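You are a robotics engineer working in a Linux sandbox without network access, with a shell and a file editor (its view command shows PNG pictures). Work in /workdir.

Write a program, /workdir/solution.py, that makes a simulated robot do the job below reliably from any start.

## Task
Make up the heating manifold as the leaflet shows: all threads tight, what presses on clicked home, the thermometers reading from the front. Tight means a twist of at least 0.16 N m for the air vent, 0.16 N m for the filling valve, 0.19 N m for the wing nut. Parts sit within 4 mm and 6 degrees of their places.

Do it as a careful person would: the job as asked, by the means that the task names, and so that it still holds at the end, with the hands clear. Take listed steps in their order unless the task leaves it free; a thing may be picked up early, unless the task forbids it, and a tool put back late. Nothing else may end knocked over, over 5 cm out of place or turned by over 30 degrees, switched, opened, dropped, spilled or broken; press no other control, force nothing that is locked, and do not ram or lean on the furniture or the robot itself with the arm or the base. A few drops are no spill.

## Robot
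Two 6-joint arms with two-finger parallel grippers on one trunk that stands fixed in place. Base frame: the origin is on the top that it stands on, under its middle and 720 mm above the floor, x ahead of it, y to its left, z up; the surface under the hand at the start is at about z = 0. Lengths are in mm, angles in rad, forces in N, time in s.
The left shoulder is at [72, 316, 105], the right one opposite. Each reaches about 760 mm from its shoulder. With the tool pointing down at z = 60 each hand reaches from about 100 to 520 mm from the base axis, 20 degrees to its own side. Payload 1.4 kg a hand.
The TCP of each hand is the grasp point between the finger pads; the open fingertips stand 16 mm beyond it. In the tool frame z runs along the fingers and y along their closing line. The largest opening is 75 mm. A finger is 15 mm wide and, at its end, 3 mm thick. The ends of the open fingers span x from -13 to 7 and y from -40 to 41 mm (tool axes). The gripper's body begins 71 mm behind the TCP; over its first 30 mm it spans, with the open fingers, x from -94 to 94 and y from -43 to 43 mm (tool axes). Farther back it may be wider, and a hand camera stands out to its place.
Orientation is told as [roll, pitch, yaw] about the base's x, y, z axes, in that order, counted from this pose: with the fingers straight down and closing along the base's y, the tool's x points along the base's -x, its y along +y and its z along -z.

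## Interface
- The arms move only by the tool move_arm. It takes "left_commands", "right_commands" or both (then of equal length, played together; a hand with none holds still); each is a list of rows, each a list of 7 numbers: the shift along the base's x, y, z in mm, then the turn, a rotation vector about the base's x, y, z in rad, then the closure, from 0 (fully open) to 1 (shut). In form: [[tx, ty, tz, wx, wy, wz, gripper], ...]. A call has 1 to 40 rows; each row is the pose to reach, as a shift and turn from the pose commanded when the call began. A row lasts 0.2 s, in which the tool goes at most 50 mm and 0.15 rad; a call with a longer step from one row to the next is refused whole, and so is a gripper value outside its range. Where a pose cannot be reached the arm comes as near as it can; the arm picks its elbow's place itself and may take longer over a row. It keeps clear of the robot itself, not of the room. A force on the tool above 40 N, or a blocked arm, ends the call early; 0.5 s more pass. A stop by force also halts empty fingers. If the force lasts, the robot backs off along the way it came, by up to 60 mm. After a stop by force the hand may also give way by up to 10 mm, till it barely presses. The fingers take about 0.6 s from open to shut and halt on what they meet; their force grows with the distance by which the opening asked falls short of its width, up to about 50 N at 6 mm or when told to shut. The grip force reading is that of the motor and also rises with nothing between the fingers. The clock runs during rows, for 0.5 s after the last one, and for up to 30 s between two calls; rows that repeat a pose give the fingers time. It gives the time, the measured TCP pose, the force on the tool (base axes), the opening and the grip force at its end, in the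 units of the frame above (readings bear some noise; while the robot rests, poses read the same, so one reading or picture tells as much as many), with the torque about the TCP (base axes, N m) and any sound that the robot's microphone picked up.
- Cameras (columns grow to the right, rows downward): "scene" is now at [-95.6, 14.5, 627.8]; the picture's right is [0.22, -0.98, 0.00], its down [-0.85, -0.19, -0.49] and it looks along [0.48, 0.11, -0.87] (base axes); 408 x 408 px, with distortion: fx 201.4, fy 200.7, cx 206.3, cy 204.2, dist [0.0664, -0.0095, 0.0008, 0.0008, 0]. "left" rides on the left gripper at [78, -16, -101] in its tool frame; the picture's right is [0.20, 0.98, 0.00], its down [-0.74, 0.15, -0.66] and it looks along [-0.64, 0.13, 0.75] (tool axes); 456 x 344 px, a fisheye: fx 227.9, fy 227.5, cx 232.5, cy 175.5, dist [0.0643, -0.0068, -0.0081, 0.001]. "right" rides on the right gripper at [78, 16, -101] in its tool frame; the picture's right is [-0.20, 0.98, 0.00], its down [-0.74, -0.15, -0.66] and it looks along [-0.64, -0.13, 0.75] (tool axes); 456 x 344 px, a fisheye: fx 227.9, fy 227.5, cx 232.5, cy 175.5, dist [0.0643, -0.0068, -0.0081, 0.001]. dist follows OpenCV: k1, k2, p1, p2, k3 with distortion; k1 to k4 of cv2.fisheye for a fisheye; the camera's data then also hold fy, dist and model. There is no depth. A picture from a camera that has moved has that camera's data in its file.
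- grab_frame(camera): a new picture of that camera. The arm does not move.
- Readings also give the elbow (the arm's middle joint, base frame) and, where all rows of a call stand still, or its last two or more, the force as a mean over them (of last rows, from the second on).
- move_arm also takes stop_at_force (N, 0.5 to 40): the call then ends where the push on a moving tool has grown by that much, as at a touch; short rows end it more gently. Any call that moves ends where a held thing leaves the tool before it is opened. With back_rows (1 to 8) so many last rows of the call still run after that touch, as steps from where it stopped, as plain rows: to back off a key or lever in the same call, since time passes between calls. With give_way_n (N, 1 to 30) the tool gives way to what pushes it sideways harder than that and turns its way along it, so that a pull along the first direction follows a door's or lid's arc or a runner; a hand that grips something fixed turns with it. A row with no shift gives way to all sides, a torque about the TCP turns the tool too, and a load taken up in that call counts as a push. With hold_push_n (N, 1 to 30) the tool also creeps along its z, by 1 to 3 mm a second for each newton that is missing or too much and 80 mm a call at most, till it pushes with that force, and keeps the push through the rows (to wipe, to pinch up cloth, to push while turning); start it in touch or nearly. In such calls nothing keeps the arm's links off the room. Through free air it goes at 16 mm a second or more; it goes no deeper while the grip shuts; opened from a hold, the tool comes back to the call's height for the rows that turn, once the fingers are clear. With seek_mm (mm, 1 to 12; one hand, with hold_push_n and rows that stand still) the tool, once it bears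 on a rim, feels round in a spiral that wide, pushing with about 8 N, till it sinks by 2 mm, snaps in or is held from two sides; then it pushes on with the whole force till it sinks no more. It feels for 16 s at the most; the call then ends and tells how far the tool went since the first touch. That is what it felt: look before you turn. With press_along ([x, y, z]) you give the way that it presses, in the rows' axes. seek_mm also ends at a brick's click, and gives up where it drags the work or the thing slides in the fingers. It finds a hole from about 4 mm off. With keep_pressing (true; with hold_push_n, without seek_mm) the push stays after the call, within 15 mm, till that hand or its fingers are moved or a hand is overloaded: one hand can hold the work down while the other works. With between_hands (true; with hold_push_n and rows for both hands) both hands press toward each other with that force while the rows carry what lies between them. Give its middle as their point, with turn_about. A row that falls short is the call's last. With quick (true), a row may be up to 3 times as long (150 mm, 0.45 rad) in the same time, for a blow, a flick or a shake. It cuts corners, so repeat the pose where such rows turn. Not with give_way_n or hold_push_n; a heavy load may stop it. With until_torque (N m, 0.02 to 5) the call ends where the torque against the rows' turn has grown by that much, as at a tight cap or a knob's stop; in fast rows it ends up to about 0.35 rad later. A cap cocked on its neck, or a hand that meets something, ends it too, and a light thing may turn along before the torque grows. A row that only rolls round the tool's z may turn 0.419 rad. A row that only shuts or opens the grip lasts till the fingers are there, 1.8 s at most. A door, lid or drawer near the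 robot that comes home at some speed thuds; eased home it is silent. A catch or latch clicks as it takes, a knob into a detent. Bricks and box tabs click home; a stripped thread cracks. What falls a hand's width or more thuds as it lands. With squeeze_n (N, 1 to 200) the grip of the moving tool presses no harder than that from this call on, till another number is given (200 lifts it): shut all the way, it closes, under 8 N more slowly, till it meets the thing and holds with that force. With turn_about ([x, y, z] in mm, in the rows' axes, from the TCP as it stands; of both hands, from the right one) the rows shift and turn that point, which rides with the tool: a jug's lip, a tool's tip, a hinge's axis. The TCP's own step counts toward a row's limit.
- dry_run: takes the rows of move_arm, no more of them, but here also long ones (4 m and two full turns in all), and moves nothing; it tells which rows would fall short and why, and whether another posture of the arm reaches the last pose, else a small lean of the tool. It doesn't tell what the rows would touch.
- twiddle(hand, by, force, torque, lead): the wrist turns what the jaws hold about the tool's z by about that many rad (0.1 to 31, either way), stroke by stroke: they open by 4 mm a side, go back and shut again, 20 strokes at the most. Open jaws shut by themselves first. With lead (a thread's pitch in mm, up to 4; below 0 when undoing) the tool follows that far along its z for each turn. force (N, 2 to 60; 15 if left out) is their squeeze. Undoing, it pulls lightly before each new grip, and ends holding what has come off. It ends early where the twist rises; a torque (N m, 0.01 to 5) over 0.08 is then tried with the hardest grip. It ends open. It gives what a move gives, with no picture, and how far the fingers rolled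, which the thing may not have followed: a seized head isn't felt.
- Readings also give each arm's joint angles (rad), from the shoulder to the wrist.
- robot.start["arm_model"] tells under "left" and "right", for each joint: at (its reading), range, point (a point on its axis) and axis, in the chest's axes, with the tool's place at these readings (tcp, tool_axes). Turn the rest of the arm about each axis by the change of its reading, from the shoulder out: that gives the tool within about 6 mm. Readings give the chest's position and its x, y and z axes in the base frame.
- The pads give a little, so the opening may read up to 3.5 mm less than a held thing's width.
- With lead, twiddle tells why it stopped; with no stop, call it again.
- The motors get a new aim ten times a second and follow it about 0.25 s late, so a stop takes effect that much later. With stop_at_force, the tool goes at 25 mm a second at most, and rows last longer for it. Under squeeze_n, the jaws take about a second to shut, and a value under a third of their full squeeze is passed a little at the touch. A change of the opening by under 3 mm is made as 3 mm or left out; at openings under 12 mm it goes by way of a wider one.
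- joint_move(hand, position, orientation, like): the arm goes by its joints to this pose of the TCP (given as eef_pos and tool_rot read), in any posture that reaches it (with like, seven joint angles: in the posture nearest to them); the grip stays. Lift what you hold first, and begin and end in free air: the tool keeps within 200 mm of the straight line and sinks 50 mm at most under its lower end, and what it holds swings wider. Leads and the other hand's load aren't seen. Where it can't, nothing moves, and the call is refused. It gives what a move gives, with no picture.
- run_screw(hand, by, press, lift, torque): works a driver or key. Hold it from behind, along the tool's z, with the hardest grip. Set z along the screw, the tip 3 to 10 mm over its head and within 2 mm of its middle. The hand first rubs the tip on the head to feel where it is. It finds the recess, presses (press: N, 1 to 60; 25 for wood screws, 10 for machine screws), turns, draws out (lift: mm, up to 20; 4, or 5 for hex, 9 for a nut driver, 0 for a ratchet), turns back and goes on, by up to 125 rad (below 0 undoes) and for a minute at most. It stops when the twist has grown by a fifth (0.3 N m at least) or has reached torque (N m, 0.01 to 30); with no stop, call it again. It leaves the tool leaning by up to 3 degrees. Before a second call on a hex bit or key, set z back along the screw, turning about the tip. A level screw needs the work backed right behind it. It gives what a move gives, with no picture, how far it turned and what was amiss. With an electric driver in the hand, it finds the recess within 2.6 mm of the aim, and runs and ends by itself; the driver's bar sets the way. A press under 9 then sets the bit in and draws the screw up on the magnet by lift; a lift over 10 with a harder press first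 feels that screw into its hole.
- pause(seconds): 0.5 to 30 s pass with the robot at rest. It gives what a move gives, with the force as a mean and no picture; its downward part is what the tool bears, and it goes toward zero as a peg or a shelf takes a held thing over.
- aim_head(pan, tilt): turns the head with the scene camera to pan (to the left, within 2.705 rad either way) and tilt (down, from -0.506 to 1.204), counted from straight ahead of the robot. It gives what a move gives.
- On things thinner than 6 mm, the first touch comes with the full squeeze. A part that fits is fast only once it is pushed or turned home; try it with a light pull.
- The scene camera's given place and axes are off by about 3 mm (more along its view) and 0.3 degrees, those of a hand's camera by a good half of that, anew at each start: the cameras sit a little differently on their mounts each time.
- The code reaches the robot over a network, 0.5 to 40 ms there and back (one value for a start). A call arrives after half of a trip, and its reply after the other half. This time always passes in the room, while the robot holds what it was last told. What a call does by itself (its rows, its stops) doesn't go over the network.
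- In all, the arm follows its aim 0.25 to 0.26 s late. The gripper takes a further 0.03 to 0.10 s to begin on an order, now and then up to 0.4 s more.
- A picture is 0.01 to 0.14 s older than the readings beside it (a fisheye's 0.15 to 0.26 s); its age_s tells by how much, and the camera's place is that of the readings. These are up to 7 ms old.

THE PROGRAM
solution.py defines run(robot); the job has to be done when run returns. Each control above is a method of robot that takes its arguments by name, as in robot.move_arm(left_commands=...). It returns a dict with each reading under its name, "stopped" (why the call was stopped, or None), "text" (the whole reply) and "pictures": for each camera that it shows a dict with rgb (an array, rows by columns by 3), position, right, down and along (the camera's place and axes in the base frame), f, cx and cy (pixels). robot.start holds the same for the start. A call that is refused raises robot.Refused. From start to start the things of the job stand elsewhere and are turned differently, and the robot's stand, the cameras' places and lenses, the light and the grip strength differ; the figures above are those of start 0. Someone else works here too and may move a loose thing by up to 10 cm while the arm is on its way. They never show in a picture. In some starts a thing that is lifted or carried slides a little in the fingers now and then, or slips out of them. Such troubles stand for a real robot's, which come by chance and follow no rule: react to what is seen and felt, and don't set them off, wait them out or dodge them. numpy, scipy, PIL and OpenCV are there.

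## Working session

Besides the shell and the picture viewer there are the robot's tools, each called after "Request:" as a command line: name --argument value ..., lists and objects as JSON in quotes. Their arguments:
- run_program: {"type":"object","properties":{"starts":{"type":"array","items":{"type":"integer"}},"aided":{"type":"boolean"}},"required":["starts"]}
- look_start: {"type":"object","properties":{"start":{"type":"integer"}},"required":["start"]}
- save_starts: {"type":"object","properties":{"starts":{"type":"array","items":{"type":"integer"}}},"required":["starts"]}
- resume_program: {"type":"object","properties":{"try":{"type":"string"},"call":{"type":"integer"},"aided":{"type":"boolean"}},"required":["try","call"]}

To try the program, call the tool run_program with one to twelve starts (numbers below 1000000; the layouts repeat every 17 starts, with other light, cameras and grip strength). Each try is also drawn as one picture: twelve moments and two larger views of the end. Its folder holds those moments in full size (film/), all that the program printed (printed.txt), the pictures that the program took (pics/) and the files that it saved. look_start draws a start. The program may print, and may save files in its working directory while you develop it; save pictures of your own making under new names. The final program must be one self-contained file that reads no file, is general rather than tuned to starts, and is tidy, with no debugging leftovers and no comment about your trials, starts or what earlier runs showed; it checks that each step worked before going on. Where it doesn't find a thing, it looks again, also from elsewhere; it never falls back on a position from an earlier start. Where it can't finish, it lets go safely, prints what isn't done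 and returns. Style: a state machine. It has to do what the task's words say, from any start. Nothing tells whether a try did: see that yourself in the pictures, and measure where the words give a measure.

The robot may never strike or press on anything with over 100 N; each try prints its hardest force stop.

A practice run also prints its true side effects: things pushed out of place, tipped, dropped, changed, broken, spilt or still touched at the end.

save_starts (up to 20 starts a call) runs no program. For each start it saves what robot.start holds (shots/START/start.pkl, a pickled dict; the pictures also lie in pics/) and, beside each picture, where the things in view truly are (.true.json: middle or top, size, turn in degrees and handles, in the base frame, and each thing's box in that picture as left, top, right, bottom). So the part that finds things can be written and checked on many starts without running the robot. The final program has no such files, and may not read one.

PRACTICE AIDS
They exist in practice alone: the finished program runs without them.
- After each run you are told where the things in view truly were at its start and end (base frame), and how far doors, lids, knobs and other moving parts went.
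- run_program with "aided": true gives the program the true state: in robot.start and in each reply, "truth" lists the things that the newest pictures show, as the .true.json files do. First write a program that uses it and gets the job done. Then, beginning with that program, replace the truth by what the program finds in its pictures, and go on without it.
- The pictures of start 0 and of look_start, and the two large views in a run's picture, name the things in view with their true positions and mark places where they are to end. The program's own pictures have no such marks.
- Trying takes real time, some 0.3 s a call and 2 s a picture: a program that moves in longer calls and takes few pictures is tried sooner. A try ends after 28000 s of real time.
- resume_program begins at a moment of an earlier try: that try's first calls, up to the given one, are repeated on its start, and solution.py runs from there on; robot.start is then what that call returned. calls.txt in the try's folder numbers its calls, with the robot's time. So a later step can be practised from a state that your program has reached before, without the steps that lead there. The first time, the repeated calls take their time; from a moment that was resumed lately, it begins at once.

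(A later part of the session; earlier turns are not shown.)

Request:
run_program --starts '[89,91,92,93,101,102,103,104,105,107,113,114]'

```text
start 89: the program ran to its end; ended at 3236 s after 2303 calls; force stops 0; side effects: none; picture: runs/024_start89/film.png
truly, at the start (base frame, mm): red-ended bar middle [239.0, 96.0, 26.0], turned 85.0 degrees; blue-ended bar middle [199.0, -474.0, 26.0], turned -170.0 degrees; clamp middle [443.0, -460.0, 9.0], turned -171.0 degrees; clamp middle [568.0, -473.0, 9.0], turned -139.0 degrees; control unit middle [595.0, 213.0, 17.0], turned -107.0 degrees; flow meter middle [331.0, 72.0, 12.0], turned 76.0 degrees; flow meter middle [330.0, 149.0, 28.0], turned -106.0 degrees; flow meter middle [373.0, 240.0, 28.0], turned -120.0 degrees; flow meter middle [329.0, 333.0, 12.0], turned 19.0 degrees; actuator middle [159.0, -272.0, 20.0], turned 46.0 degrees; actuator middle [379.0, -655.0, 20.0], turned 14.0 degrees; actuator middle [536.0, -346.0, 20.0], turned 71.0 degrees; actuator middle [247.0, -607.0, 20.0], turned 91.0 degrees; red thermometer middle [450.0, 54.0, 13.0], turned -79.0 degrees; blue thermometer middle [434.0, 145.0, 13.0], turned -98.0 degrees; air vent middle [503.0, 130.0, 16.0], turned 49.0 degrees
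truly, at the end (base frame, mm): red-ended bar middle [444.0, -140.0, 45.0], turned -90.0 degrees; blue-ended bar middle [334.0, -142.0, 45.0], turned -90.0 degrees; clamp middle [398.0, -269.0, 55.0], turned -90.0 degrees; clamp middle [398.0, -30.0, 55.0], turned -90.0 degrees; control unit middle [512.0, -149.0, 21.0], turned -90.0 degrees; wing nut middle [398.0, -29.0, 75.0], turned -63.0 degrees; wing nut middle [399.0, -269.0, 75.0], turned -115.0 degrees; flow meter middle [453.0, -74.0, 86.0], turned 87.0 degrees; flow meter middle [453.0, -124.0, 86.0], turned -92.0 degrees; flow meter middle [453.0, -174.0, 86.0], turned -100.0 degrees; flow meter middle [453.0, -224.0, 86.0], turned -29.0 degrees; actuator middle [343.0, -126.0, 83.0], turned -21.0 degrees; actuator middle [343.0, -226.0, 83.0], turned 7.0 degrees; actuator middle [343.0, -176.0, 83.0], turned 143.0 degrees; actuator middle [343.0, -76.0, 83.0], turned 124.0 degrees; red thermometer middle [452.0, 11.0, 74.0], turned -90.0 degrees
done: control unit
done: red bar
done: blue bar
done: right clamp
done: left clamp
done: right wing nut
done: left wing nut
done: flow meter 1
done: flow meter 2
done: flow meter 3
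done: flow meter 4
done: actuator 1
done: actuator 2
done: actuator 3
trouble: the actuator lies otherwise than thought
done: actuator 4
done: red thermometer
done: blue thermometer
done: filling valve
done: air vent
the manifold is made up

start 91: the program ran to its end; ended at 3312 s after 2183 calls; force stops 0; side effects: none; picture: runs/024_start91/film.png
truly, at the start (base frame, mm): red-ended bar middle [223.0, 170.0, 26.0], turned 82.0 degrees; blue-ended bar middle [213.0, -277.0, 26.0], turned -101.0 degrees; clamp middle [579.0, -350.0, 9.0], turned -33.0 degrees; clamp middle [384.0, -467.0, 9.0], turned -94.0 degrees; control unit middle [524.0, 174.0, 17.0], turned 116.0 degrees; wing nut middle [486.0, -529.0, 9.0], turned 68.0 degrees; wing nut middle [602.0, -463.0, 9.0], turned -60.0 degrees; flow meter middle [348.0, 146.0, 28.0], turned -90.0 degrees; flow meter middle [383.0, 221.0, 28.0], turned -117.0 degrees; flow meter middle [441.0, 228.0, 28.0], turned -114.0 degrees; flow meter middle [426.0, 386.0, 12.0], turned -54.0 degrees; actuator middle [442.0, -315.0, 20.0], turned 82.0 degrees; actuator middle [334.0, -318.0, 20.0], turned -92.0 degrees; actuator middle [469.0, -403.0, 20.0], turned 111.0 degrees; actuator middle [365.0, -410.0, 20.0], turned -168.0 degrees; red thermometer middle [410.0, 157.0, 13.0], turned -81.0 degrees
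truly, at the end (base frame, mm): red-ended bar middle [445.0, -39.0, 45.0], turned -90.0 degrees; blue-ended bar middle [335.0, -38.0, 45.0], turned -91.0 degrees; clamp middle [397.0, -168.0, 55.0], turned -91.0 degrees; clamp middle [399.0, 71.0, 55.0], turned -91.0 degrees; control unit middle [513.0, -50.0, 21.0], turned 90.0 degrees; wing nut middle [398.0, -169.0, 75.0], turned -70.0 degrees; wing nut middle [400.0, 71.0, 75.0], turned -45.0 degrees; flow meter middle [453.0, -73.0, 86.0], turned 10.0 degrees; flow meter middle [454.0, 27.0, 86.0], turned -75.0 degrees; flow meter middle [454.0, -23.0, 86.0], turned -93.0 degrees; flow meter middle [453.0, -123.0, 86.0], turned 102.0 degrees; actuator middle [342.0, -122.0, 83.0], turned -85.0 degrees; actuator middle [344.0, 28.0, 83.0], turned -117.0 degrees; actuator middle [343.0, -72.0, 83.0], turned -16.0 degrees; actuator middle [343.0, -22.0, 83.0], turned -147.0 degrees; red thermometer middle [455.0, 112.0, 74.0], turned -91.0 degrees
done: control unit
done: red bar
done: blue bar
done: right clamp
done: left clamp
trouble: the wing nut lies otherwise than thought
done: right wing nut
done: left wing nut
done: flow meter 1
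done: flow meter 2
done: flow meter 3
done: flow meter 4
done: actuator 1
done: actuator 2
done: actuator 3
done: actuator 4
done: red thermometer
done: blue thermometer
done: filling valve
done: air vent
the manifold is made up

start 92: the program ran to its end; ended at 8607 s after 5601 calls; force stops 0; side effects: none; picture: runs/024_start92/film.png
truly, at the start (base frame, mm): red-ended bar middle [199.0, 193.0, 26.0], turned 85.0 degrees; blue-ended bar middle [237.0, -244.0, 26.0], turned -86.0 degrees; clamp middle [415.0, -340.0, 9.0], turned 0.0 degrees; clamp middle [501.0, -397.0, 9.0], turned -176.0 degrees; control unit middle [578.0, 298.0, 17.0], turned 120.0 degrees; wing nut middle [453.0, -561.0, 9.0], turned 85.0 degrees; wing nut middle [603.0, -279.0, 9.0], turned 42.0 degrees; flow meter middle [322.0, 187.0, 28.0], turned -103.0 degrees; flow meter middle [298.0, 281.0, 28.0], turned -71.0 degrees; flow meter middle [338.0, 356.0, 28.0], turned -87.0 degrees; flow meter middle [357.0, 435.0, 12.0], turned 53.0 degrees; actuator middle [343.0, -253.0, 20.0], turned 32.0 degrees; actuator middle [358.0, -339.0, 20.0], turned -13.0 degrees; actuator middle [150.0, -494.0, 20.0], turned -59.0 degrees; actuator middle [334.0, -538.0, 20.0], turned 105.0 degrees; red thermometer middle [519.0, 195.0, 13.0], turned -71.0 degrees
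truly, at the end (base frame, mm): red-ended bar middle [447.0, -41.0, 45.0], turned -90.0 degrees; blue-ended bar middle [337.0, -42.0, 45.0], turned -90.0 degrees; clamp middle [400.0, 71.0, 56.0], turned -91.0 degrees; clamp middle [401.0, -169.0, 56.0], turned 87.0 degrees; control unit middle [514.0, -50.0, 21.0], turned 90.0 degrees; wing nut middle [453.0, -561.0, 9.0], turned 85.0 degrees; wing nut middle [603.0, -279.0, 9.0], turned 42.0 degrees; flow meter middle [476.0, 398.0, 28.0], turned -73.0 degrees; flow meter middle [298.0, 281.0, 28.0], turned -71.0 degrees; flow meter middle [338.0, 356.0, 28.0], turned -87.0 degrees; flow meter middle [348.0, 442.0, 13.0], turned 129.0 degrees; actuator middle [150.0, -110.0, 20.0], turned -160.0 degrees; actuator middle [358.0, -339.0, 20.0], turned -13.0 degrees; actuator middle [150.0, -494.0, 20.0], turned -59.0 degrees; actuator middle [334.0, -538.0, 20.0], turned 105.0 degrees; red thermometer middle [519.0, 195.0, 13.0], turned -71.0 degrees
done: control unit
done: red bar
done: blue bar
trouble: the clamp is not where it was
trouble: the clamp does not go onto its place
trouble: the clamp does not go onto its place
trouble: the clamp does not go onto its place
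trouble: the clamp does not go onto its place
trouble: the clamp does not go onto its place
trouble: the clamp does not go onto its place
trouble: the clamp does not go onto its place
trouble: the clamp does not go onto its place
trouble: the clamp does not go onto its place
trouble: the clamp does not go onto its place
trouble: the clamp does not go onto its place
trouble: the clamp does not go onto its place
trouble: the clamp does not go onto its place
trouble: the clamp does not go onto its place
trouble: the clamp does not go onto its place
trouble: the clamp does not go onto its place
trouble: the clamp does not go onto its place
trouble: the clamp does not go onto its place
trouble: the clamp does not go onto its place
trouble: the clamp does not go onto its place
trouble: the clamp does not go onto its place
trouble: the clamp does not go onto its place
trouble: the clamp does not go onto its place
trouble: the clamp does not go onto its place
trouble: the clamp does not go onto its place
trouble: the clamp does not go onto its place
trouble: the clamp does not go onto its place
trouble: the clamp does not go onto its place
trouble: the clamp does not go onto its place
trouble: the clamp does not go onto its place
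trouble: the clamp does not go onto its place
trouble: the clamp does not go onto its place
trouble: the clamp does not go onto its place
trouble: the clamp does not go onto its place
trouble: the clamp does not go onto its place
trouble: the clamp does not go onto its place
done: left clamp
not done: right clamp, right wing nut, left wing nut, flow meter 1, flow meter 2, flow meter 3, flow meter 4, actuator 1, actuator 2, actuator 3, actuator 4, red thermometer, blue thermometer, filling valve, air vent

start 93: the program ran to its end; ended at 5828 s after 4276 calls; force stops 0; side effects: wj actuator on the floor; picture: runs/024_start93/film.png
truly, at the start (base frame, mm): red-ended bar middle [216.0, 302.0, 26.0], turned -95.0 degrees; blue-ended bar middle [234.0, -114.0, 26.0], turned -91.0 degrees; clamp middle [324.0, -346.0, 9.0], turned 6.0 degrees; clamp middle [613.0, -378.0, 9.0], turned 43.0 degrees; control unit middle [496.0, 312.0, 17.0], turned -86.0 degrees; wing nut middle [441.0, -168.0, 9.0], turned -44.0 degrees; wing nut middle [410.0, -301.0, 9.0], turned 17.0 degrees; flow meter middle [312.0, 239.0, 28.0], turned -79.0 degrees; flow meter middle [337.0, 289.0, 28.0], turned -106.0 degrees; flow meter middle [362.0, 353.0, 28.0], turned -99.0 degrees; flow meter middle [406.0, 500.0, 12.0], turned 127.0 degrees; actuator middle [342.0, -194.0, 20.0], turned 83.0 degrees; actuator middle [243.0, -420.0, 20.0], turned 172.0 degrees; actuator middle [556.0, -259.0, 20.0], turned -34.0 degrees; actuator middle [439.0, -484.0, 20.0], turned -126.0 degrees; red thermometer middle [430.0, 258.0, 13.0], turned -91.0 degrees
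truly, at the end (base frame, mm): red-ended bar middle [447.0, 58.0, 45.0], turned -90.0 degrees; blue-ended bar middle [336.0, 59.0, 45.0], turned -91.0 degrees; clamp middle [398.0, -70.0, 55.0], turned -91.0 degrees; clamp middle [401.0, 170.0, 55.0], turned -90.0 degrees; control unit middle [514.0, 50.0, 21.0], turned 90.0 degrees; wing nut middle [401.0, 171.0, 75.0], turned 66.0 degrees; wing nut middle [399.0, -69.0, 75.0], turned -52.0 degrees; flow meter middle [456.0, 124.0, 86.0], turned -85.0 degrees; flow meter middle [455.0, 24.0, 86.0], turned -115.0 degrees; flow meter middle [455.0, 74.0, 86.0], turned 147.0 degrees; flow meter middle [455.0, -26.0, 86.0], turned 83.0 degrees; actuator middle [345.0, 125.0, 83.0], turned 176.0 degrees; actuator middle [470.0, -1169.0, -700.0], turned -171.0 degrees; actuator middle [345.0, 75.0, 83.0], turned -6.0 degrees; actuator middle [344.0, -25.0, 83.0], turned -140.0 degrees; red thermometer middle [456.0, 209.0, 74.0], turned -91.0 degrees
trouble: the left arm was stopped (stopped in row 7 (left hand): the held thing left the tool; the commanded pose is now the measured one)
done: control unit
trouble: the red bar lies otherwise than thought
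done: red bar
done: blue bar
done: right clamp
done: left clamp
trouble: the right arm was stopped (stopped in row 5 (right hand): the held thing left the tool; the commanded pose is now the measured one)
done: right wing nut
trouble: the wing nut is not where it was
done: left wing nut
done: flow meter 1
done: flow meter 2
done: flow meter 3
done: flow meter 4
trouble: the right arm was stopped (stopped in row 20 (right hand): the held thing left the tool; the commanded pose is now the measured one)
trouble: the right arm was stopped (stopped in row 9 (right hand): the held thing left the tool; the commanded pose is now the measured one)
done: actuator 1
done: actuator 2
done: actuator 4
trouble: the fingers did not close on the actuator as they should
trouble: the fingers did not close on the actuator upside down as they should
trouble: the fingers did not close on the actuator as they should
trouble: the actuator is not where it was
trouble: the fingers did not close on the actuator upside down as they should
trouble: the red thermometer does not snap home
trouble: the red thermometer does not snap home
trouble: the red thermometer does not snap home
done: red thermometer
trouble: the blue thermometer does not snap home
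done: blue thermometer
done: filling valve
done: air vent
not done: actuator 3

start 101: the program ran to its end; ended at 5572 s after 3802 calls; force stops 0; side effects: wj actuator on the floor; picture: runs/024_start101/film.png
truly, at the start (base frame, mm): red-ended bar middle [194.0, 185.0, 26.0], turned -97.0 degrees; blue-ended bar middle [215.0, -220.0, 26.0], turned -84.0 degrees; clamp middle [488.0, -366.0, 9.0], turned 129.0 degrees; clamp middle [393.0, -493.0, 9.0], turned -91.0 degrees; control unit middle [595.0, 261.0, 17.0], turned -51.0 degrees; wing nut middle [370.0, -367.0, 9.0], turned -38.0 degrees; flow meter middle [290.0, 203.0, 28.0], turned -96.0 degrees; flow meter middle [359.0, 160.0, 28.0], turned -104.0 degrees; flow meter middle [312.0, 329.0, 28.0], turned -112.0 degrees; flow meter middle [277.0, 424.0, 12.0], turned 91.0 degrees; actuator middle [373.0, -434.0, 20.0], turned 82.0 degrees; actuator middle [626.0, -340.0, 20.0], turned 99.0 degrees; actuator middle [534.0, -252.0, 20.0], turned 129.0 degrees; actuator middle [389.0, -563.0, 20.0], turned -163.0 degrees; red thermometer middle [422.0, 159.0, 13.0], turned -127.0 degrees; blue thermometer middle [440.0, 296.0, 13.0], turned -68.0 degrees
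truly, at the end (base frame, mm): red-ended bar middle [447.0, -40.0, 45.0], turned -90.0 degrees; blue-ended bar middle [336.0, -41.0, 45.0], turned -90.0 degrees; clamp middle [399.0, -169.0, 55.0], turned 90.0 degrees; clamp middle [400.0, 71.0, 55.0], turned -90.0 degrees; control unit middle [514.0, -49.0, 21.0], turned -90.0 degrees; wing nut middle [399.0, -169.0, 75.0], turned -63.0 degrees; wing nut middle [400.0, 71.0, 75.0], turned -35.0 degrees; flow meter middle [455.0, 26.0, 86.0], turned 106.0 degrees; flow meter middle [455.0, -24.0, 86.0], turned 149.0 degrees; flow meter middle [455.0, -74.0, 86.0], turned 159.0 degrees; flow meter middle [455.0, -124.0, 86.0], turned 170.0 degrees; actuator middle [344.0, -125.0, 83.0], turned -158.0 degrees; actuator middle [345.0, 25.0, 83.0], turned -65.0 degrees; actuator middle [345.0, -25.0, 83.0], turned -87.0 degrees; red thermometer middle [456.0, 111.0, 74.0], turned -91.0 degrees; blue thermometer middle [345.0, 110.0, 74.0], turned -90.0 degrees
trouble: the red thermometer lies otherwise than thought
done: control unit
done: red bar
trouble: the right arm was stopped (stopped in row 8 (right hand): the held thing left the tool; the commanded pose is now the measured one)
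done: blue bar
done: right clamp
trouble: the right arm was stopped (stopped in row 4 (right hand): the held thing left the tool; the commanded pose is now the measured one)
trouble: what was taken for the clamp is the clamp on its back
done: left clamp
done: right wing nut
done: left wing nut
done: flow meter 1
done: flow meter 2
done: flow meter 3
done: flow meter 4
trouble: the right arm was stopped (stopped in row 11 (right hand): the held thing left the tool; the commanded pose is now the measured one)
trouble: the actuator is not where it was
done: actuator 1
done: actuator 2
done: actuator 4
trouble: the actuator is not where it was
trouble: the actuator upside down is not where it was
trouble: the actuator upside down is not where it was
trouble: the actuator is not where it was
trouble: the fingers did not close on the actuator upside down as they should
trouble: the fingers did not close on the actuator upside down as they should
trouble: the fingers did not close on the actuator as they should
trouble: the actuator is not where it was
done: red thermometer
trouble: the blue thermometer lies otherwise than thought
done: blue thermometer
done: filling valve
trouble: the air vent lies otherwise than thought
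trouble: the fingers did not close on the air vent as they should
trouble: the fingers did not close on the air vent as they should
trouble: the air vent sits on the rim
trouble: the fingers did not close on the air vent as they should
done: air vent
not done: actuator 3

start 102: the program ran to its end; ended at 3601 s after 2574 calls; force stops 0; side effects: none; picture: runs/024_start102/film.png
truly, at the start (base frame, mm): red-ended bar middle [202.0, 432.0, 26.0], turned -78.0 degrees; blue-ended bar middle [109.0, 13.0, 26.0], turned -93.0 degrees; clamp middle [449.0, -227.0, 9.0], turned 5.0 degrees; clamp middle [505.0, -210.0, 9.0], turned -170.0 degrees; control unit middle [576.0, 375.0, 17.0], turned -169.0 degrees; wing nut middle [279.0, -251.0, 9.0], turned 54.0 degrees; wing nut middle [351.0, -192.0, 9.0], turned -136.0 degrees; flow meter middle [394.0, 242.0, 28.0], turned -68.0 degrees; flow meter middle [304.0, 242.0, 28.0], turned -82.0 degrees; flow meter middle [455.0, 278.0, 28.0], turned -86.0 degrees; flow meter middle [380.0, 436.0, 28.0], turned -64.0 degrees; actuator middle [224.0, -174.0, 20.0], turned 118.0 degrees; actuator middle [557.0, -421.0, 20.0], turned -146.0 degrees; actuator middle [324.0, -416.0, 20.0], turned 114.0 degrees; actuator middle [420.0, -413.0, 20.0], turned 158.0 degrees; red thermometer middle [521.0, 276.0, 13.0], turned -65.0 degrees
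truly, at the end (base frame, mm): red-ended bar middle [445.0, 59.0, 45.0], turned -90.0 degrees; blue-ended bar middle [335.0, 58.0, 45.0], turned -91.0 degrees; clamp middle [397.0, -69.0, 55.0], turned -91.0 degrees; clamp middle [399.0, 171.0, 55.0], turned -91.0 degrees; control unit middle [513.0, 50.0, 21.0], turned 89.0 degrees; wing nut middle [400.0, 171.0, 75.0], turned 67.0 degrees; wing nut middle [398.0, -69.0, 75.0], turned 131.0 degrees; flow meter middle [454.0, 75.0, 86.0], turned -68.0 degrees; flow meter middle [454.0, 125.0, 86.0], turned -119.0 degrees; flow meter middle [453.0, -25.0, 86.0], turned 71.0 degrees; flow meter middle [453.0, 25.0, 86.0], turned -95.0 degrees; actuator middle [345.0, 124.0, 83.0], turned -173.0 degrees; actuator middle [343.0, -26.0, 83.0], turned -75.0 degrees; actuator middle [344.0, 74.0, 83.0], turned -82.0 degrees; actuator middle [343.0, 24.0, 83.0], turned -168.0 degrees; red thermometer middle [455.0, 210.0, 74.0], turned -89.0 degrees
trouble: the right arm was stopped (stopped in row 6 (right hand): the held thing left the tool; the commanded pose is now the measured one)
trouble: the red thermometer lies otherwise than thought
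trouble: there is no room to set the control unit down
done: control unit
done: red bar
done: blue bar
done: right clamp
trouble: the clamp is not where it was
done: left clamp
done: right wing nut
trouble: the wing nut lies otherwise than thought
done: left wing nut
done: flow meter 1
done: flow meter 2
done: flow meter 3
done: flow meter 4
done: actuator 1
done: actuator 2
done: actuator 3
trouble: the right arm was stopped (stopped in row 7 (right hand): the held thing left the tool; the commanded pose is now the measured one)
trouble: the right arm was stopped (stopped in row 5 (right hand): the held thing left the tool; the commanded pose is now the measured one)
done: actuator 4
done: red thermometer
done: blue thermometer
done: filling valve
trouble: the left arm was stopped (stopped in row 5 (left hand): the held thing left the tool; the commanded pose is now the measured one)
done: air vent
the manifold is made up

start 103: the program ran to its end; ended at 4470 s after 3047 calls; force stops 0; side effects: none; picture: runs/024_start103/film.png
truly, at the start (base frame, mm): red-ended bar middle [199.0, 191.0, 26.0], turned -84.0 degrees; blue-ended bar middle [167.0, -303.0, 26.0], turned -90.0 degrees; clamp middle [402.0, -315.0, 9.0], turned 14.0 degrees; clamp middle [534.0, -320.0, 9.0], turned -149.0 degrees; control unit middle [472.0, 420.0, 17.0], turned 51.0 degrees; wing nut middle [392.0, -484.0, 9.0], turned -39.0 degrees; wing nut middle [510.0, -559.0, 9.0], turned -44.0 degrees; flow meter middle [315.0, 196.0, 28.0], turned -117.0 degrees; flow meter middle [361.0, 249.0, 12.0], turned 3.0 degrees; flow meter middle [343.0, 305.0, 28.0], turned -98.0 degrees; flow meter middle [366.0, 375.0, 28.0], turned -80.0 degrees; actuator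 middle [246.0, -71.0, 20.0], turned -14.0 degrees; actuator middle [259.0, -228.0, 20.0], turned -67.0 degrees; actuator middle [324.0, -413.0, 25.0], turned -120.0 degrees; actuator middle [235.0, -410.0, 20.0], turned 88.0 degrees; red thermometer middle [412.0, 178.0, 13.0], turned -75.0 degrees
truly, at the end (base frame, mm): red-ended bar middle [446.0, -39.0, 45.0], turned -90.0 degrees; blue-ended bar middle [335.0, -37.0, 45.0], turned -90.0 degrees; clamp middle [398.0, -168.0, 55.0], turned -91.0 degrees; clamp middle [400.0, 72.0, 55.0], turned -90.0 degrees; control unit middle [513.0, -49.0, 21.0], turned -90.0 degrees; wing nut middle [400.0, 72.0, 75.0], turned -46.0 degrees; flow meter middle [454.0, 27.0, 86.0], turned -156.0 degrees; flow meter middle [454.0, -123.0, 86.0], turned 157.0 degrees; flow meter middle [454.0, -23.0, 86.0], turned -45.0 degrees; flow meter middle [454.0, -73.0, 86.0], turned 101.0 degrees; actuator middle [343.0, -121.0, 83.0], turned -169.0 degrees; actuator middle [344.0, -21.0, 83.0], turned 63.0 degrees; actuator middle [344.0, 29.0, 83.0], turned -79.0 degrees; actuator middle [343.0, -71.0, 83.0], turned 172.0 degrees; red thermometer middle [455.0, 112.0, 74.0], turned -90.0 degrees; blue thermometer middle [344.0, 114.0, 74.0], turned -91.0 degrees
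done: control unit
done: red bar
done: blue bar
done: right clamp
trouble: the clamp does not go onto its place
done: left clamp
trouble: the right arm was stopped (stopped in row 2 (right hand): the held thing left the tool; the commanded pose is now the measured one)
trouble: the right arm was stopped (stopped in row 3 (right hand): the held thing left the tool; the commanded pose is now the measured one)
done: right wing nut
trouble: the left arm was stopped (stopped in row 3 (left hand): the held thing left the tool; the commanded pose is now the measured one)
done: left wing nut
done: flow meter 1
done: flow meter 2
done: flow meter 3
done: flow meter 4
done: actuator 1
done: actuator 2
done: actuator 3
done: actuator 4
done: red thermometer
done: blue thermometer
done: filling valve
done: air vent
the manifold is made up

start 104: the program ran to its end; ended at 1301 s after 874 calls; force stops 0; side effects: none; picture: runs/024_start104/film.png
truly, at the start (base frame, mm): red-ended bar middle [213.0, 182.0, 26.0], turned -90.0 degrees; blue-ended bar middle [178.0, -228.0, 26.0], turned 90.0 degrees; clamp middle [495.0, -423.0, 9.0], turned -93.0 degrees; clamp middle [239.0, -525.0, 9.0], turned 97.0 degrees; control unit middle [523.0, 273.0, 17.0], turned 165.0 degrees; wing nut middle [432.0, -369.0, 9.0], turned -11.0 degrees; wing nut middle [301.0, -413.0, 9.0], turned -28.0 degrees; flow meter middle [419.0, 183.0, 28.0], turned -86.0 degrees; flow meter middle [357.0, 187.0, 28.0], turned -102.0 degrees; flow meter middle [326.0, 282.0, 28.0], turned -120.0 degrees; flow meter middle [403.0, 361.0, 28.0], turned -79.0 degrees; actuator middle [480.0, -486.0, 20.0], turned 157.0 degrees; actuator middle [300.0, -266.0, 20.0], turned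 -108.0 degrees; actuator middle [424.0, -269.0, 20.0], turned -122.0 degrees; actuator middle [561.0, -513.0, 20.0], turned 169.0 degrees; red thermometer middle [477.0, 152.0, 13.0], turned -78.0 degrees
truly, at the end (base frame, mm): red-ended bar middle [446.0, -39.0, 45.0], turned -90.0 degrees; blue-ended bar middle [336.0, -38.0, 45.0], turned -90.0 degrees; clamp middle [399.0, -169.0, 56.0], turned -91.0 degrees; clamp middle [400.0, 69.0, 56.0], turned 89.0 degrees; control unit middle [514.0, -50.0, 21.0], turned 90.0 degrees; wing nut middle [432.0, -369.0, 9.0], turned -11.0 degrees; wing nut middle [301.0, -413.0, 9.0], turned -28.0 degrees; flow meter middle [202.0, 422.0, 28.0], turned -74.0 degrees; flow meter middle [130.0, 99.0, 28.0], turned -85.0 degrees; flow meter middle [326.0, 282.0, 28.0], turned -120.0 degrees; flow meter middle [403.0, 361.0, 28.0], turned -79.0 degrees; actuator middle [480.0, -486.0, 20.0], turned 157.0 degrees; actuator middle [375.0, -496.0, 25.0], turned -176.0 degrees; actuator middle [351.0, -348.0, 25.0], turned -151.0 degrees; actuator middle [561.0, -513.0, 20.0], turned 169.0 degrees; red thermometer middle [304.0, 396.0, 13.0], turned -90.0 degrees
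done: control unit
done: red bar
done: blue bar
done: right clamp
trouble: the clamp is not where it was
not done: left clamp, right wing nut, left wing nut, flow meter 1, flow meter 2, flow meter 3, flow meter 4, actuator 1, actuator 2, actuator 3, actuator 4, red thermometer, blue thermometer, filling valve, air vent

start 105: the program ran to its end; ended at 4580 s after 3089 calls; force stops 0; side effects: none; picture: runs/024_start105/film.png
truly, at the start (base frame, mm): red-ended bar middle [204.0, 232.0, 26.0], turned -100.0 degrees; blue-ended bar middle [156.0, -184.0, 26.0], turned -91.0 degrees; clamp middle [588.0, -498.0, 9.0], turned 87.0 degrees; clamp middle [470.0, -274.0, 9.0], turned 1.0 degrees; control unit middle [453.0, 379.0, 17.0], turned -9.0 degrees; wing nut middle [409.0, -220.0, 9.0], turned 142.0 degrees; wing nut middle [360.0, -403.0, 9.0], turned 37.0 degrees; flow meter middle [429.0, 289.0, 28.0], turned -122.0 degrees; flow meter middle [301.0, 193.0, 28.0], turned -113.0 degrees; flow meter middle [331.0, 309.0, 28.0], turned -82.0 degrees; flow meter middle [335.0, 382.0, 12.0], turned -3.0 degrees; actuator middle [287.0, -280.0, 20.0], turned -81.0 degrees; actuator middle [379.0, -508.0, 20.0], turned 139.0 degrees; actuator middle [406.0, -318.0, 20.0], turned 47.0 degrees; actuator middle [528.0, -388.0, 20.0], turned 155.0 degrees; red thermometer middle [529.0, 201.0, 13.0], turned -125.0 degrees
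truly, at the end (base frame, mm): red-ended bar middle [448.0, 9.0, 45.0], turned -90.0 degrees; blue-ended bar middle [337.0, 8.0, 45.0], turned -90.0 degrees; clamp middle [401.0, 121.0, 55.0], turned 90.0 degrees; clamp middle [400.0, -118.0, 55.0], turned -89.0 degrees; control unit middle [514.0, 1.0, 21.0], turned -90.0 degrees; wing nut middle [400.0, -119.0, 75.0], turned -92.0 degrees; wing nut middle [401.0, 121.0, 75.0], turned -156.0 degrees; flow meter middle [456.0, 75.0, 86.0], turned 113.0 degrees; flow meter middle [456.0, -25.0, 86.0], turned -158.0 degrees; flow meter middle [456.0, 25.0, 86.0], turned -172.0 degrees; flow meter middle [456.0, -75.0, 86.0], turned 167.0 degrees; actuator middle [345.0, 74.0, 83.0], turned -86.0 degrees; actuator middle [345.0, 24.0, 83.0], turned -26.0 degrees; actuator middle [345.0, -76.0, 83.0], turned 9.0 degrees; actuator middle [845.0, -531.0, 13.0], turned -177.0 degrees; red thermometer middle [457.0, 160.0, 74.0], turned -90.0 degrees
done: control unit
done: red bar
done: blue bar
done: right clamp
done: left clamp
done: right wing nut
done: left wing nut
done: flow meter 1
done: flow meter 2
done: flow meter 3
done: flow meter 4
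trouble: there is no room to set the actuator down
done: actuator 1
done: actuator 2
trouble: the right arm was stopped (stopped in row 6 (right hand): the held thing left the tool; the commanded pose is now the measured one)
trouble: the right arm was stopped (stopped in row 6 (right hand): the held thing left the tool; the commanded pose is now the measured one)
done: actuator 4
trouble: the actuator upside down is not where it was
trouble: the actuator upside down is not where it was
trouble: the actuator is not where it was
trouble: the actuator upside down is not where it was
trouble: the fingers did not close on the actuator upside down as they should
trouble: the actuator upside down is not where it was
trouble: the red thermometer lies otherwise than thought
trouble: the red thermometer does not snap home
done: red thermometer
trouble: the blue thermometer lies otherwise than thought
done: blue thermometer
done: filling valve
done: air vent
not done: actuator 3

start 107: the program ran to its end; ended at 3371 s after 2393 calls; force stops 1, the hardest at 40 N; side effects: none; picture: runs/024_start107/film.png
truly, at the start (base frame, mm): red-ended bar middle [196.0, 439.0, 26.0], turned 92.0 degrees; blue-ended bar middle [179.0, -19.0, 26.0], turned -79.0 degrees; clamp middle [452.0, -119.0, 9.0], turned 110.0 degrees; clamp middle [610.0, -212.0, 9.0], turned 173.0 degrees; control unit middle [596.0, 456.0, 17.0], turned 104.0 degrees; wing nut middle [298.0, -52.0, 9.0], turned 64.0 degrees; wing nut middle [299.0, -249.0, 9.0], turned -108.0 degrees; flow meter middle [331.0, 386.0, 28.0], turned -79.0 degrees; flow meter middle [279.0, 335.0, 28.0], turned -93.0 degrees; flow meter middle [360.0, 438.0, 28.0], turned -127.0 degrees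; flow meter middle [401.0, 536.0, 12.0], turned 141.0 degrees; actuator middle [478.0, -263.0, 20.0], turned 103.0 degrees; actuator middle [309.0, -127.0, 20.0], turned -93.0 degrees; actuator middle [374.0, -317.0, 20.0], turned -76.0 degrees; actuator middle [481.0, -366.0, 20.0], turned 7.0 degrees; red thermometer middle [434.0, 361.0, 13.0], turned -83.0 degrees
truly, at the end (base frame, mm): red-ended bar middle [447.0, 159.0, 45.0], turned -90.0 degrees; blue-ended bar middle [337.0, 158.0, 45.0], turned -90.0 degrees; clamp middle [400.0, 29.0, 55.0], turned 90.0 degrees; clamp middle [400.0, 269.0, 55.0], turned 90.0 degrees; control unit middle [515.0, 150.0, 21.0], turned -90.0 degrees; wing nut middle [401.0, 30.0, 75.0], turned -120.0 degrees; wing nut middle [401.0, 270.0, 75.0], turned 78.0 degrees; flow meter middle [455.0, 125.0, 86.0], turned 165.0 degrees; flow meter middle [455.0, 225.0, 86.0], turned -157.0 degrees; flow meter middle [455.0, 175.0, 86.0], turned 17.0 degrees; flow meter middle [455.0, 75.0, 86.0], turned 11.0 degrees; actuator middle [345.0, 124.0, 83.0], turned -42.0 degrees; actuator middle [345.0, 224.0, 83.0], turned -74.0 degrees; actuator middle [345.0, 174.0, 83.0], turned -158.0 degrees; actuator middle [346.0, 74.0, 83.0], turned -107.0 degrees; red thermometer middle [455.0, 310.0, 74.0], turned -90.0 degrees
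done: control unit
done: red bar
done: blue bar
done: right clamp
done: left clamp
done: right wing nut
trouble: the wing nut lies otherwise than thought
done: left wing nut
done: flow meter 1
done: flow meter 2
done: flow meter 3
done: flow meter 4
done: actuator 1
done: actuator 2
done: actuator 3
done: actuator 4
trouble: the left arm was stopped (stopped in row 3 (left hand): the force on the tool passed its limit at 40 N (the readings are from after the stop); the commanded pose is now the measured one)
done: red thermometer
trouble: the blue thermometer does not snap home
done: blue thermometer
done: filling valve
done: air vent
the manifold is made up

start 113: the program ran to its end; ended at 3944 s after 2807 calls; force stops 0; side effects: none; picture: runs/024_start113/film.png
truly, at the start (base frame, mm): red-ended bar middle [213.0, 48.0, 26.0], turned 82.0 degrees; blue-ended bar middle [248.0, -354.0, 26.0], turned -89.0 degrees; clamp middle [401.0, -613.0, 9.0], turned -18.0 degrees; clamp middle [519.0, -401.0, 9.0], turned 2.0 degrees; control unit middle [568.0, 175.0, 17.0], turned -80.0 degrees; wing nut middle [337.0, -643.0, 9.0], turned 12.0 degrees; wing nut middle [696.0, -526.0, 9.0], turned 137.0 degrees; flow meter middle [346.0, 94.0, 28.0], turned -64.0 degrees; flow meter middle [409.0, 79.0, 28.0], turned -101.0 degrees; flow meter middle [377.0, 165.0, 28.0], turned -119.0 degrees; flow meter middle [414.0, 275.0, 12.0], turned -171.0 degrees; actuator middle [134.0, -220.0, 20.0], turned 137.0 degrees; actuator middle [708.0, -431.0, 20.0], turned 62.0 degrees; actuator middle [385.0, -378.0, 20.0], turned 94.0 degrees; actuator middle [263.0, -636.0, 20.0], turned 68.0 degrees; red thermometer middle [509.0, 63.0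, 13.0], turned -99.0 degrees
truly, at the end (base frame, mm): red-ended bar middle [445.0, -140.0, 45.0], turned -90.0 degrees; blue-ended bar middle [334.0, -140.0, 45.0], turned -90.0 degrees; clamp middle [398.0, -30.0, 55.0], turned 90.0 degrees; clamp middle [397.0, -270.0, 55.0], turned -90.0 degrees; control unit middle [177.0, -543.0, 22.0], turned 31.0 degrees; wing nut middle [398.0, -269.0, 75.0], turned -89.0 degrees; wing nut middle [399.0, -29.0, 75.0], turned -143.0 degrees; flow meter middle [453.0, -74.0, 86.0], turned -157.0 degrees; flow meter middle [453.0, -224.0, 86.0], turned 32.0 degrees; flow meter middle [453.0, -124.0, 86.0], turned -84.0 degrees; flow meter middle [453.0, -174.0, 86.0], turned -123.0 degrees; actuator middle [342.0, -174.0, 83.0], turned -39.0 degrees; actuator middle [708.0, -431.0, 20.0], turned 62.0 degrees; actuator middle [343.0, -74.0, 83.0], turned 157.0 degrees; actuator middle [343.0, -124.0, 83.0], turned -152.0 degrees; red thermometer middle [453.0, 11.0, 74.0], turned -89.0 degrees
trouble: the control unit is not where it was
trouble: the control unit on its side lies otherwise than it seemed from above
trouble: the control unit on its side lies otherwise than thought
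trouble: the control unit on its side lies otherwise than it seemed from above
trouble: the control unit on its side lies otherwise than thought
trouble: the hand does not get down to the control unit on its side
trouble: the control unit on its side is not where it was
trouble: the hand does not get down to the control unit on its side
trouble: the control unit on its side lies otherwise than it seemed from above
trouble: the control unit on its side lies otherwise than thought
trouble: the clamp lies otherwise than thought
trouble: the clamp is not where it was
trouble: the control unit on its side lies otherwise than thought
trouble: the control unit on its side lies otherwise than thought
trouble: the control unit on its side lies otherwise than thought
trouble: the control unit on its side lies otherwise than it seemed from above
trouble: the control unit on its side lies otherwise than thought
done: red bar
done: blue bar
done: right clamp
done: left clamp
done: right wing nut
trouble: the fingers did not close on the wing nut as they should
trouble: the wing nut lies otherwise than thought
trouble: the fingers did not close on the wing nut as they should
trouble: the wing nut lies otherwise than thought
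done: left wing nut
done: flow meter 1
done: flow meter 2
done: flow meter 3
done: flow meter 4
done: actuator 1
done: actuator 2
trouble: the left arm was stopped (it fell short)
trouble: the right arm has no clear way
trouble: the right arm has no clear way
trouble: the left arm has no clear way
done: actuator 3
done: red thermometer
trouble: the blue thermometer does not snap home
done: blue thermometer
done: filling valve
done: air vent
not done: control unit, actuator 4

start 114: the program ran to its end; ended at 3456 s after 2247 calls; force stops 0; side effects: none; picture: runs/024_start114/film.png
truly, at the start (base frame, mm): red-ended bar middle [141.0, -5.0, 26.0], turned 96.0 degrees; blue-ended bar middle [253.0, -345.0, 26.0], turned -91.0 degrees; clamp middle [663.0, -463.0, 9.0], turned 167.0 degrees; clamp middle [324.0, -492.0, 9.0], turned 174.0 degrees; control unit middle [527.0, 106.0, 17.0], turned -59.0 degrees; wing nut middle [391.0, -360.0, 9.0], turned 52.0 degrees; wing nut middle [455.0, -423.0, 9.0], turned -107.0 degrees; flow meter middle [276.0, 61.0, 28.0], turned -63.0 degrees; flow meter middle [254.0, 140.0, 28.0], turned -100.0 degrees; flow meter middle [285.0, 188.0, 28.0], turned -89.0 degrees; flow meter middle [335.0, 251.0, 12.0], turned 147.0 degrees; actuator middle [583.0, -599.0, 20.0], turned -137.0 degrees; actuator middle [157.0, -569.0, 20.0], turned 112.0 degrees; actuator middle [322.0, -634.0, 20.0], turned 165.0 degrees; actuator middle [433.0, -678.0, 20.0], turned -33.0 degrees; red thermometer middle [410.0, 92.0, 13.0], turned -64.0 degrees
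truly, at the end (base frame, mm): red-ended bar middle [446.0, -140.0, 45.0], turned -90.0 degrees; blue-ended bar middle [336.0, -141.0, 45.0], turned -90.0 degrees; clamp middle [399.0, -29.0, 55.0], turned 91.0 degrees; clamp middle [399.0, -269.0, 55.0], turned -90.0 degrees; control unit middle [514.0, -149.0, 21.0], turned 90.0 degrees; wing nut middle [399.0, -29.0, 75.0], turned -57.0 degrees; flow meter middle [455.0, -74.0, 86.0], turned -15.0 degrees; flow meter middle [455.0, -124.0, 86.0], turned 12.0 degrees; flow meter middle [455.0, -174.0, 86.0], turned -44.0 degrees; flow meter middle [455.0, -224.0, 86.0], turned -149.0 degrees; actuator middle [345.0, -224.0, 83.0], turned 119.0 degrees; actuator middle [344.0, -74.0, 83.0], turned -122.0 degrees; actuator middle [344.0, -124.0, 83.0], turned 27.0 degrees; actuator middle [345.0, -174.0, 83.0], turned -60.0 degrees; red thermometer middle [455.0, 11.0, 74.0], turned -90.0 degrees; blue thermometer middle [344.0, 11.0, 74.0], turned -90.0 degrees
trouble: the red thermometer lies otherwise than thought
done: control unit
done: red bar
done: blue bar
done: right clamp
done: left clamp
done: right wing nut
trouble: the fingers did not close on the wing nut as they should
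trouble: the wing nut lies otherwise than thought
trouble: the fingers did not close on the wing nut as they should
trouble: the wing nut lies otherwise than thought
trouble: the wing nut lies otherwise than thought
trouble: the right arm was stopped (stopped in row 5 (right hand): the held thing left the tool; the commanded pose is now the measured one)
trouble: the wing nut lies otherwise than thought
done: left wing nut
done: flow meter 1
done: flow meter 2
done: flow meter 3
done: flow meter 4
done: actuator 1
done: actuator 2
done: actuator 3
done: actuator 4
done: red thermometer
done: blue thermometer
done: filling valve
done: air vent
the manifold is made up
```

```bash
cd /workdir && ls -la --time-style=full-iso runs/024_start*/film.png | awk '{print $7,$9}' && ls runs/024_start104 && ls runs/024_start104/pics | wc -l && ls runs/024_start104/pics | tail -5 && sed -n '1,3p;700,704p' runs/024_start104/calls.txt | cut -c1-400; cat runs/024_start104/pics/$(ls runs/024_start104/pics | grep json | tail -1) | tr -d '\n ' | cut -c1-600
```

```text
00:00:00.000000000 runs/024_start101/film.png
00:00:00.000000000 runs/024_start102/film.png
00:00:00.000000000 runs/024_start103/film.png
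00:00:00.000000000 runs/024_start104/film.png
00:00:00.000000000 runs/024_start105/film.png
00:00:00.000000000 runs/024_start107/film.png
00:00:00.000000000 runs/024_start113/film.png
00:00:00.000000000 runs/024_start114/film.png
00:00:00.000000000 runs/024_start89/film.png
00:00:00.000000000 runs/024_start91/film.png
00:00:00.000000000 runs/024_start92/film.png
00:00:00.000000000 runs/024_start93/film.png
calls.txt
film
film.png
pics
printed.txt
solution.py
370
914_right.png
918_right.json
918_right.png
923_right.json
923_right.png
1 0.7 s joint_move
2 4.7 s move_arm
3 5.4 s joint_move
700 1042.3 s move_arm
701 1042.4 s grab_frame
702 1047.5 s move_arm
703 1049.1 s move_arm
704 1050.8 s move_arm
{"position":[451.4,-351.7,233.0],"right":[0.7027,-0.2418,0.6691],"down":[-0.4196,-0.9003,0.1154],"along":[0.5745,-0.3619,-0.7341],"f":227.9,"cx":232.5,"cy":175.5,"fy":227.5,"dist":[0.0643,-0.0068,-0.0081,0.001],"model":"fisheye","age_s":0.231}
```

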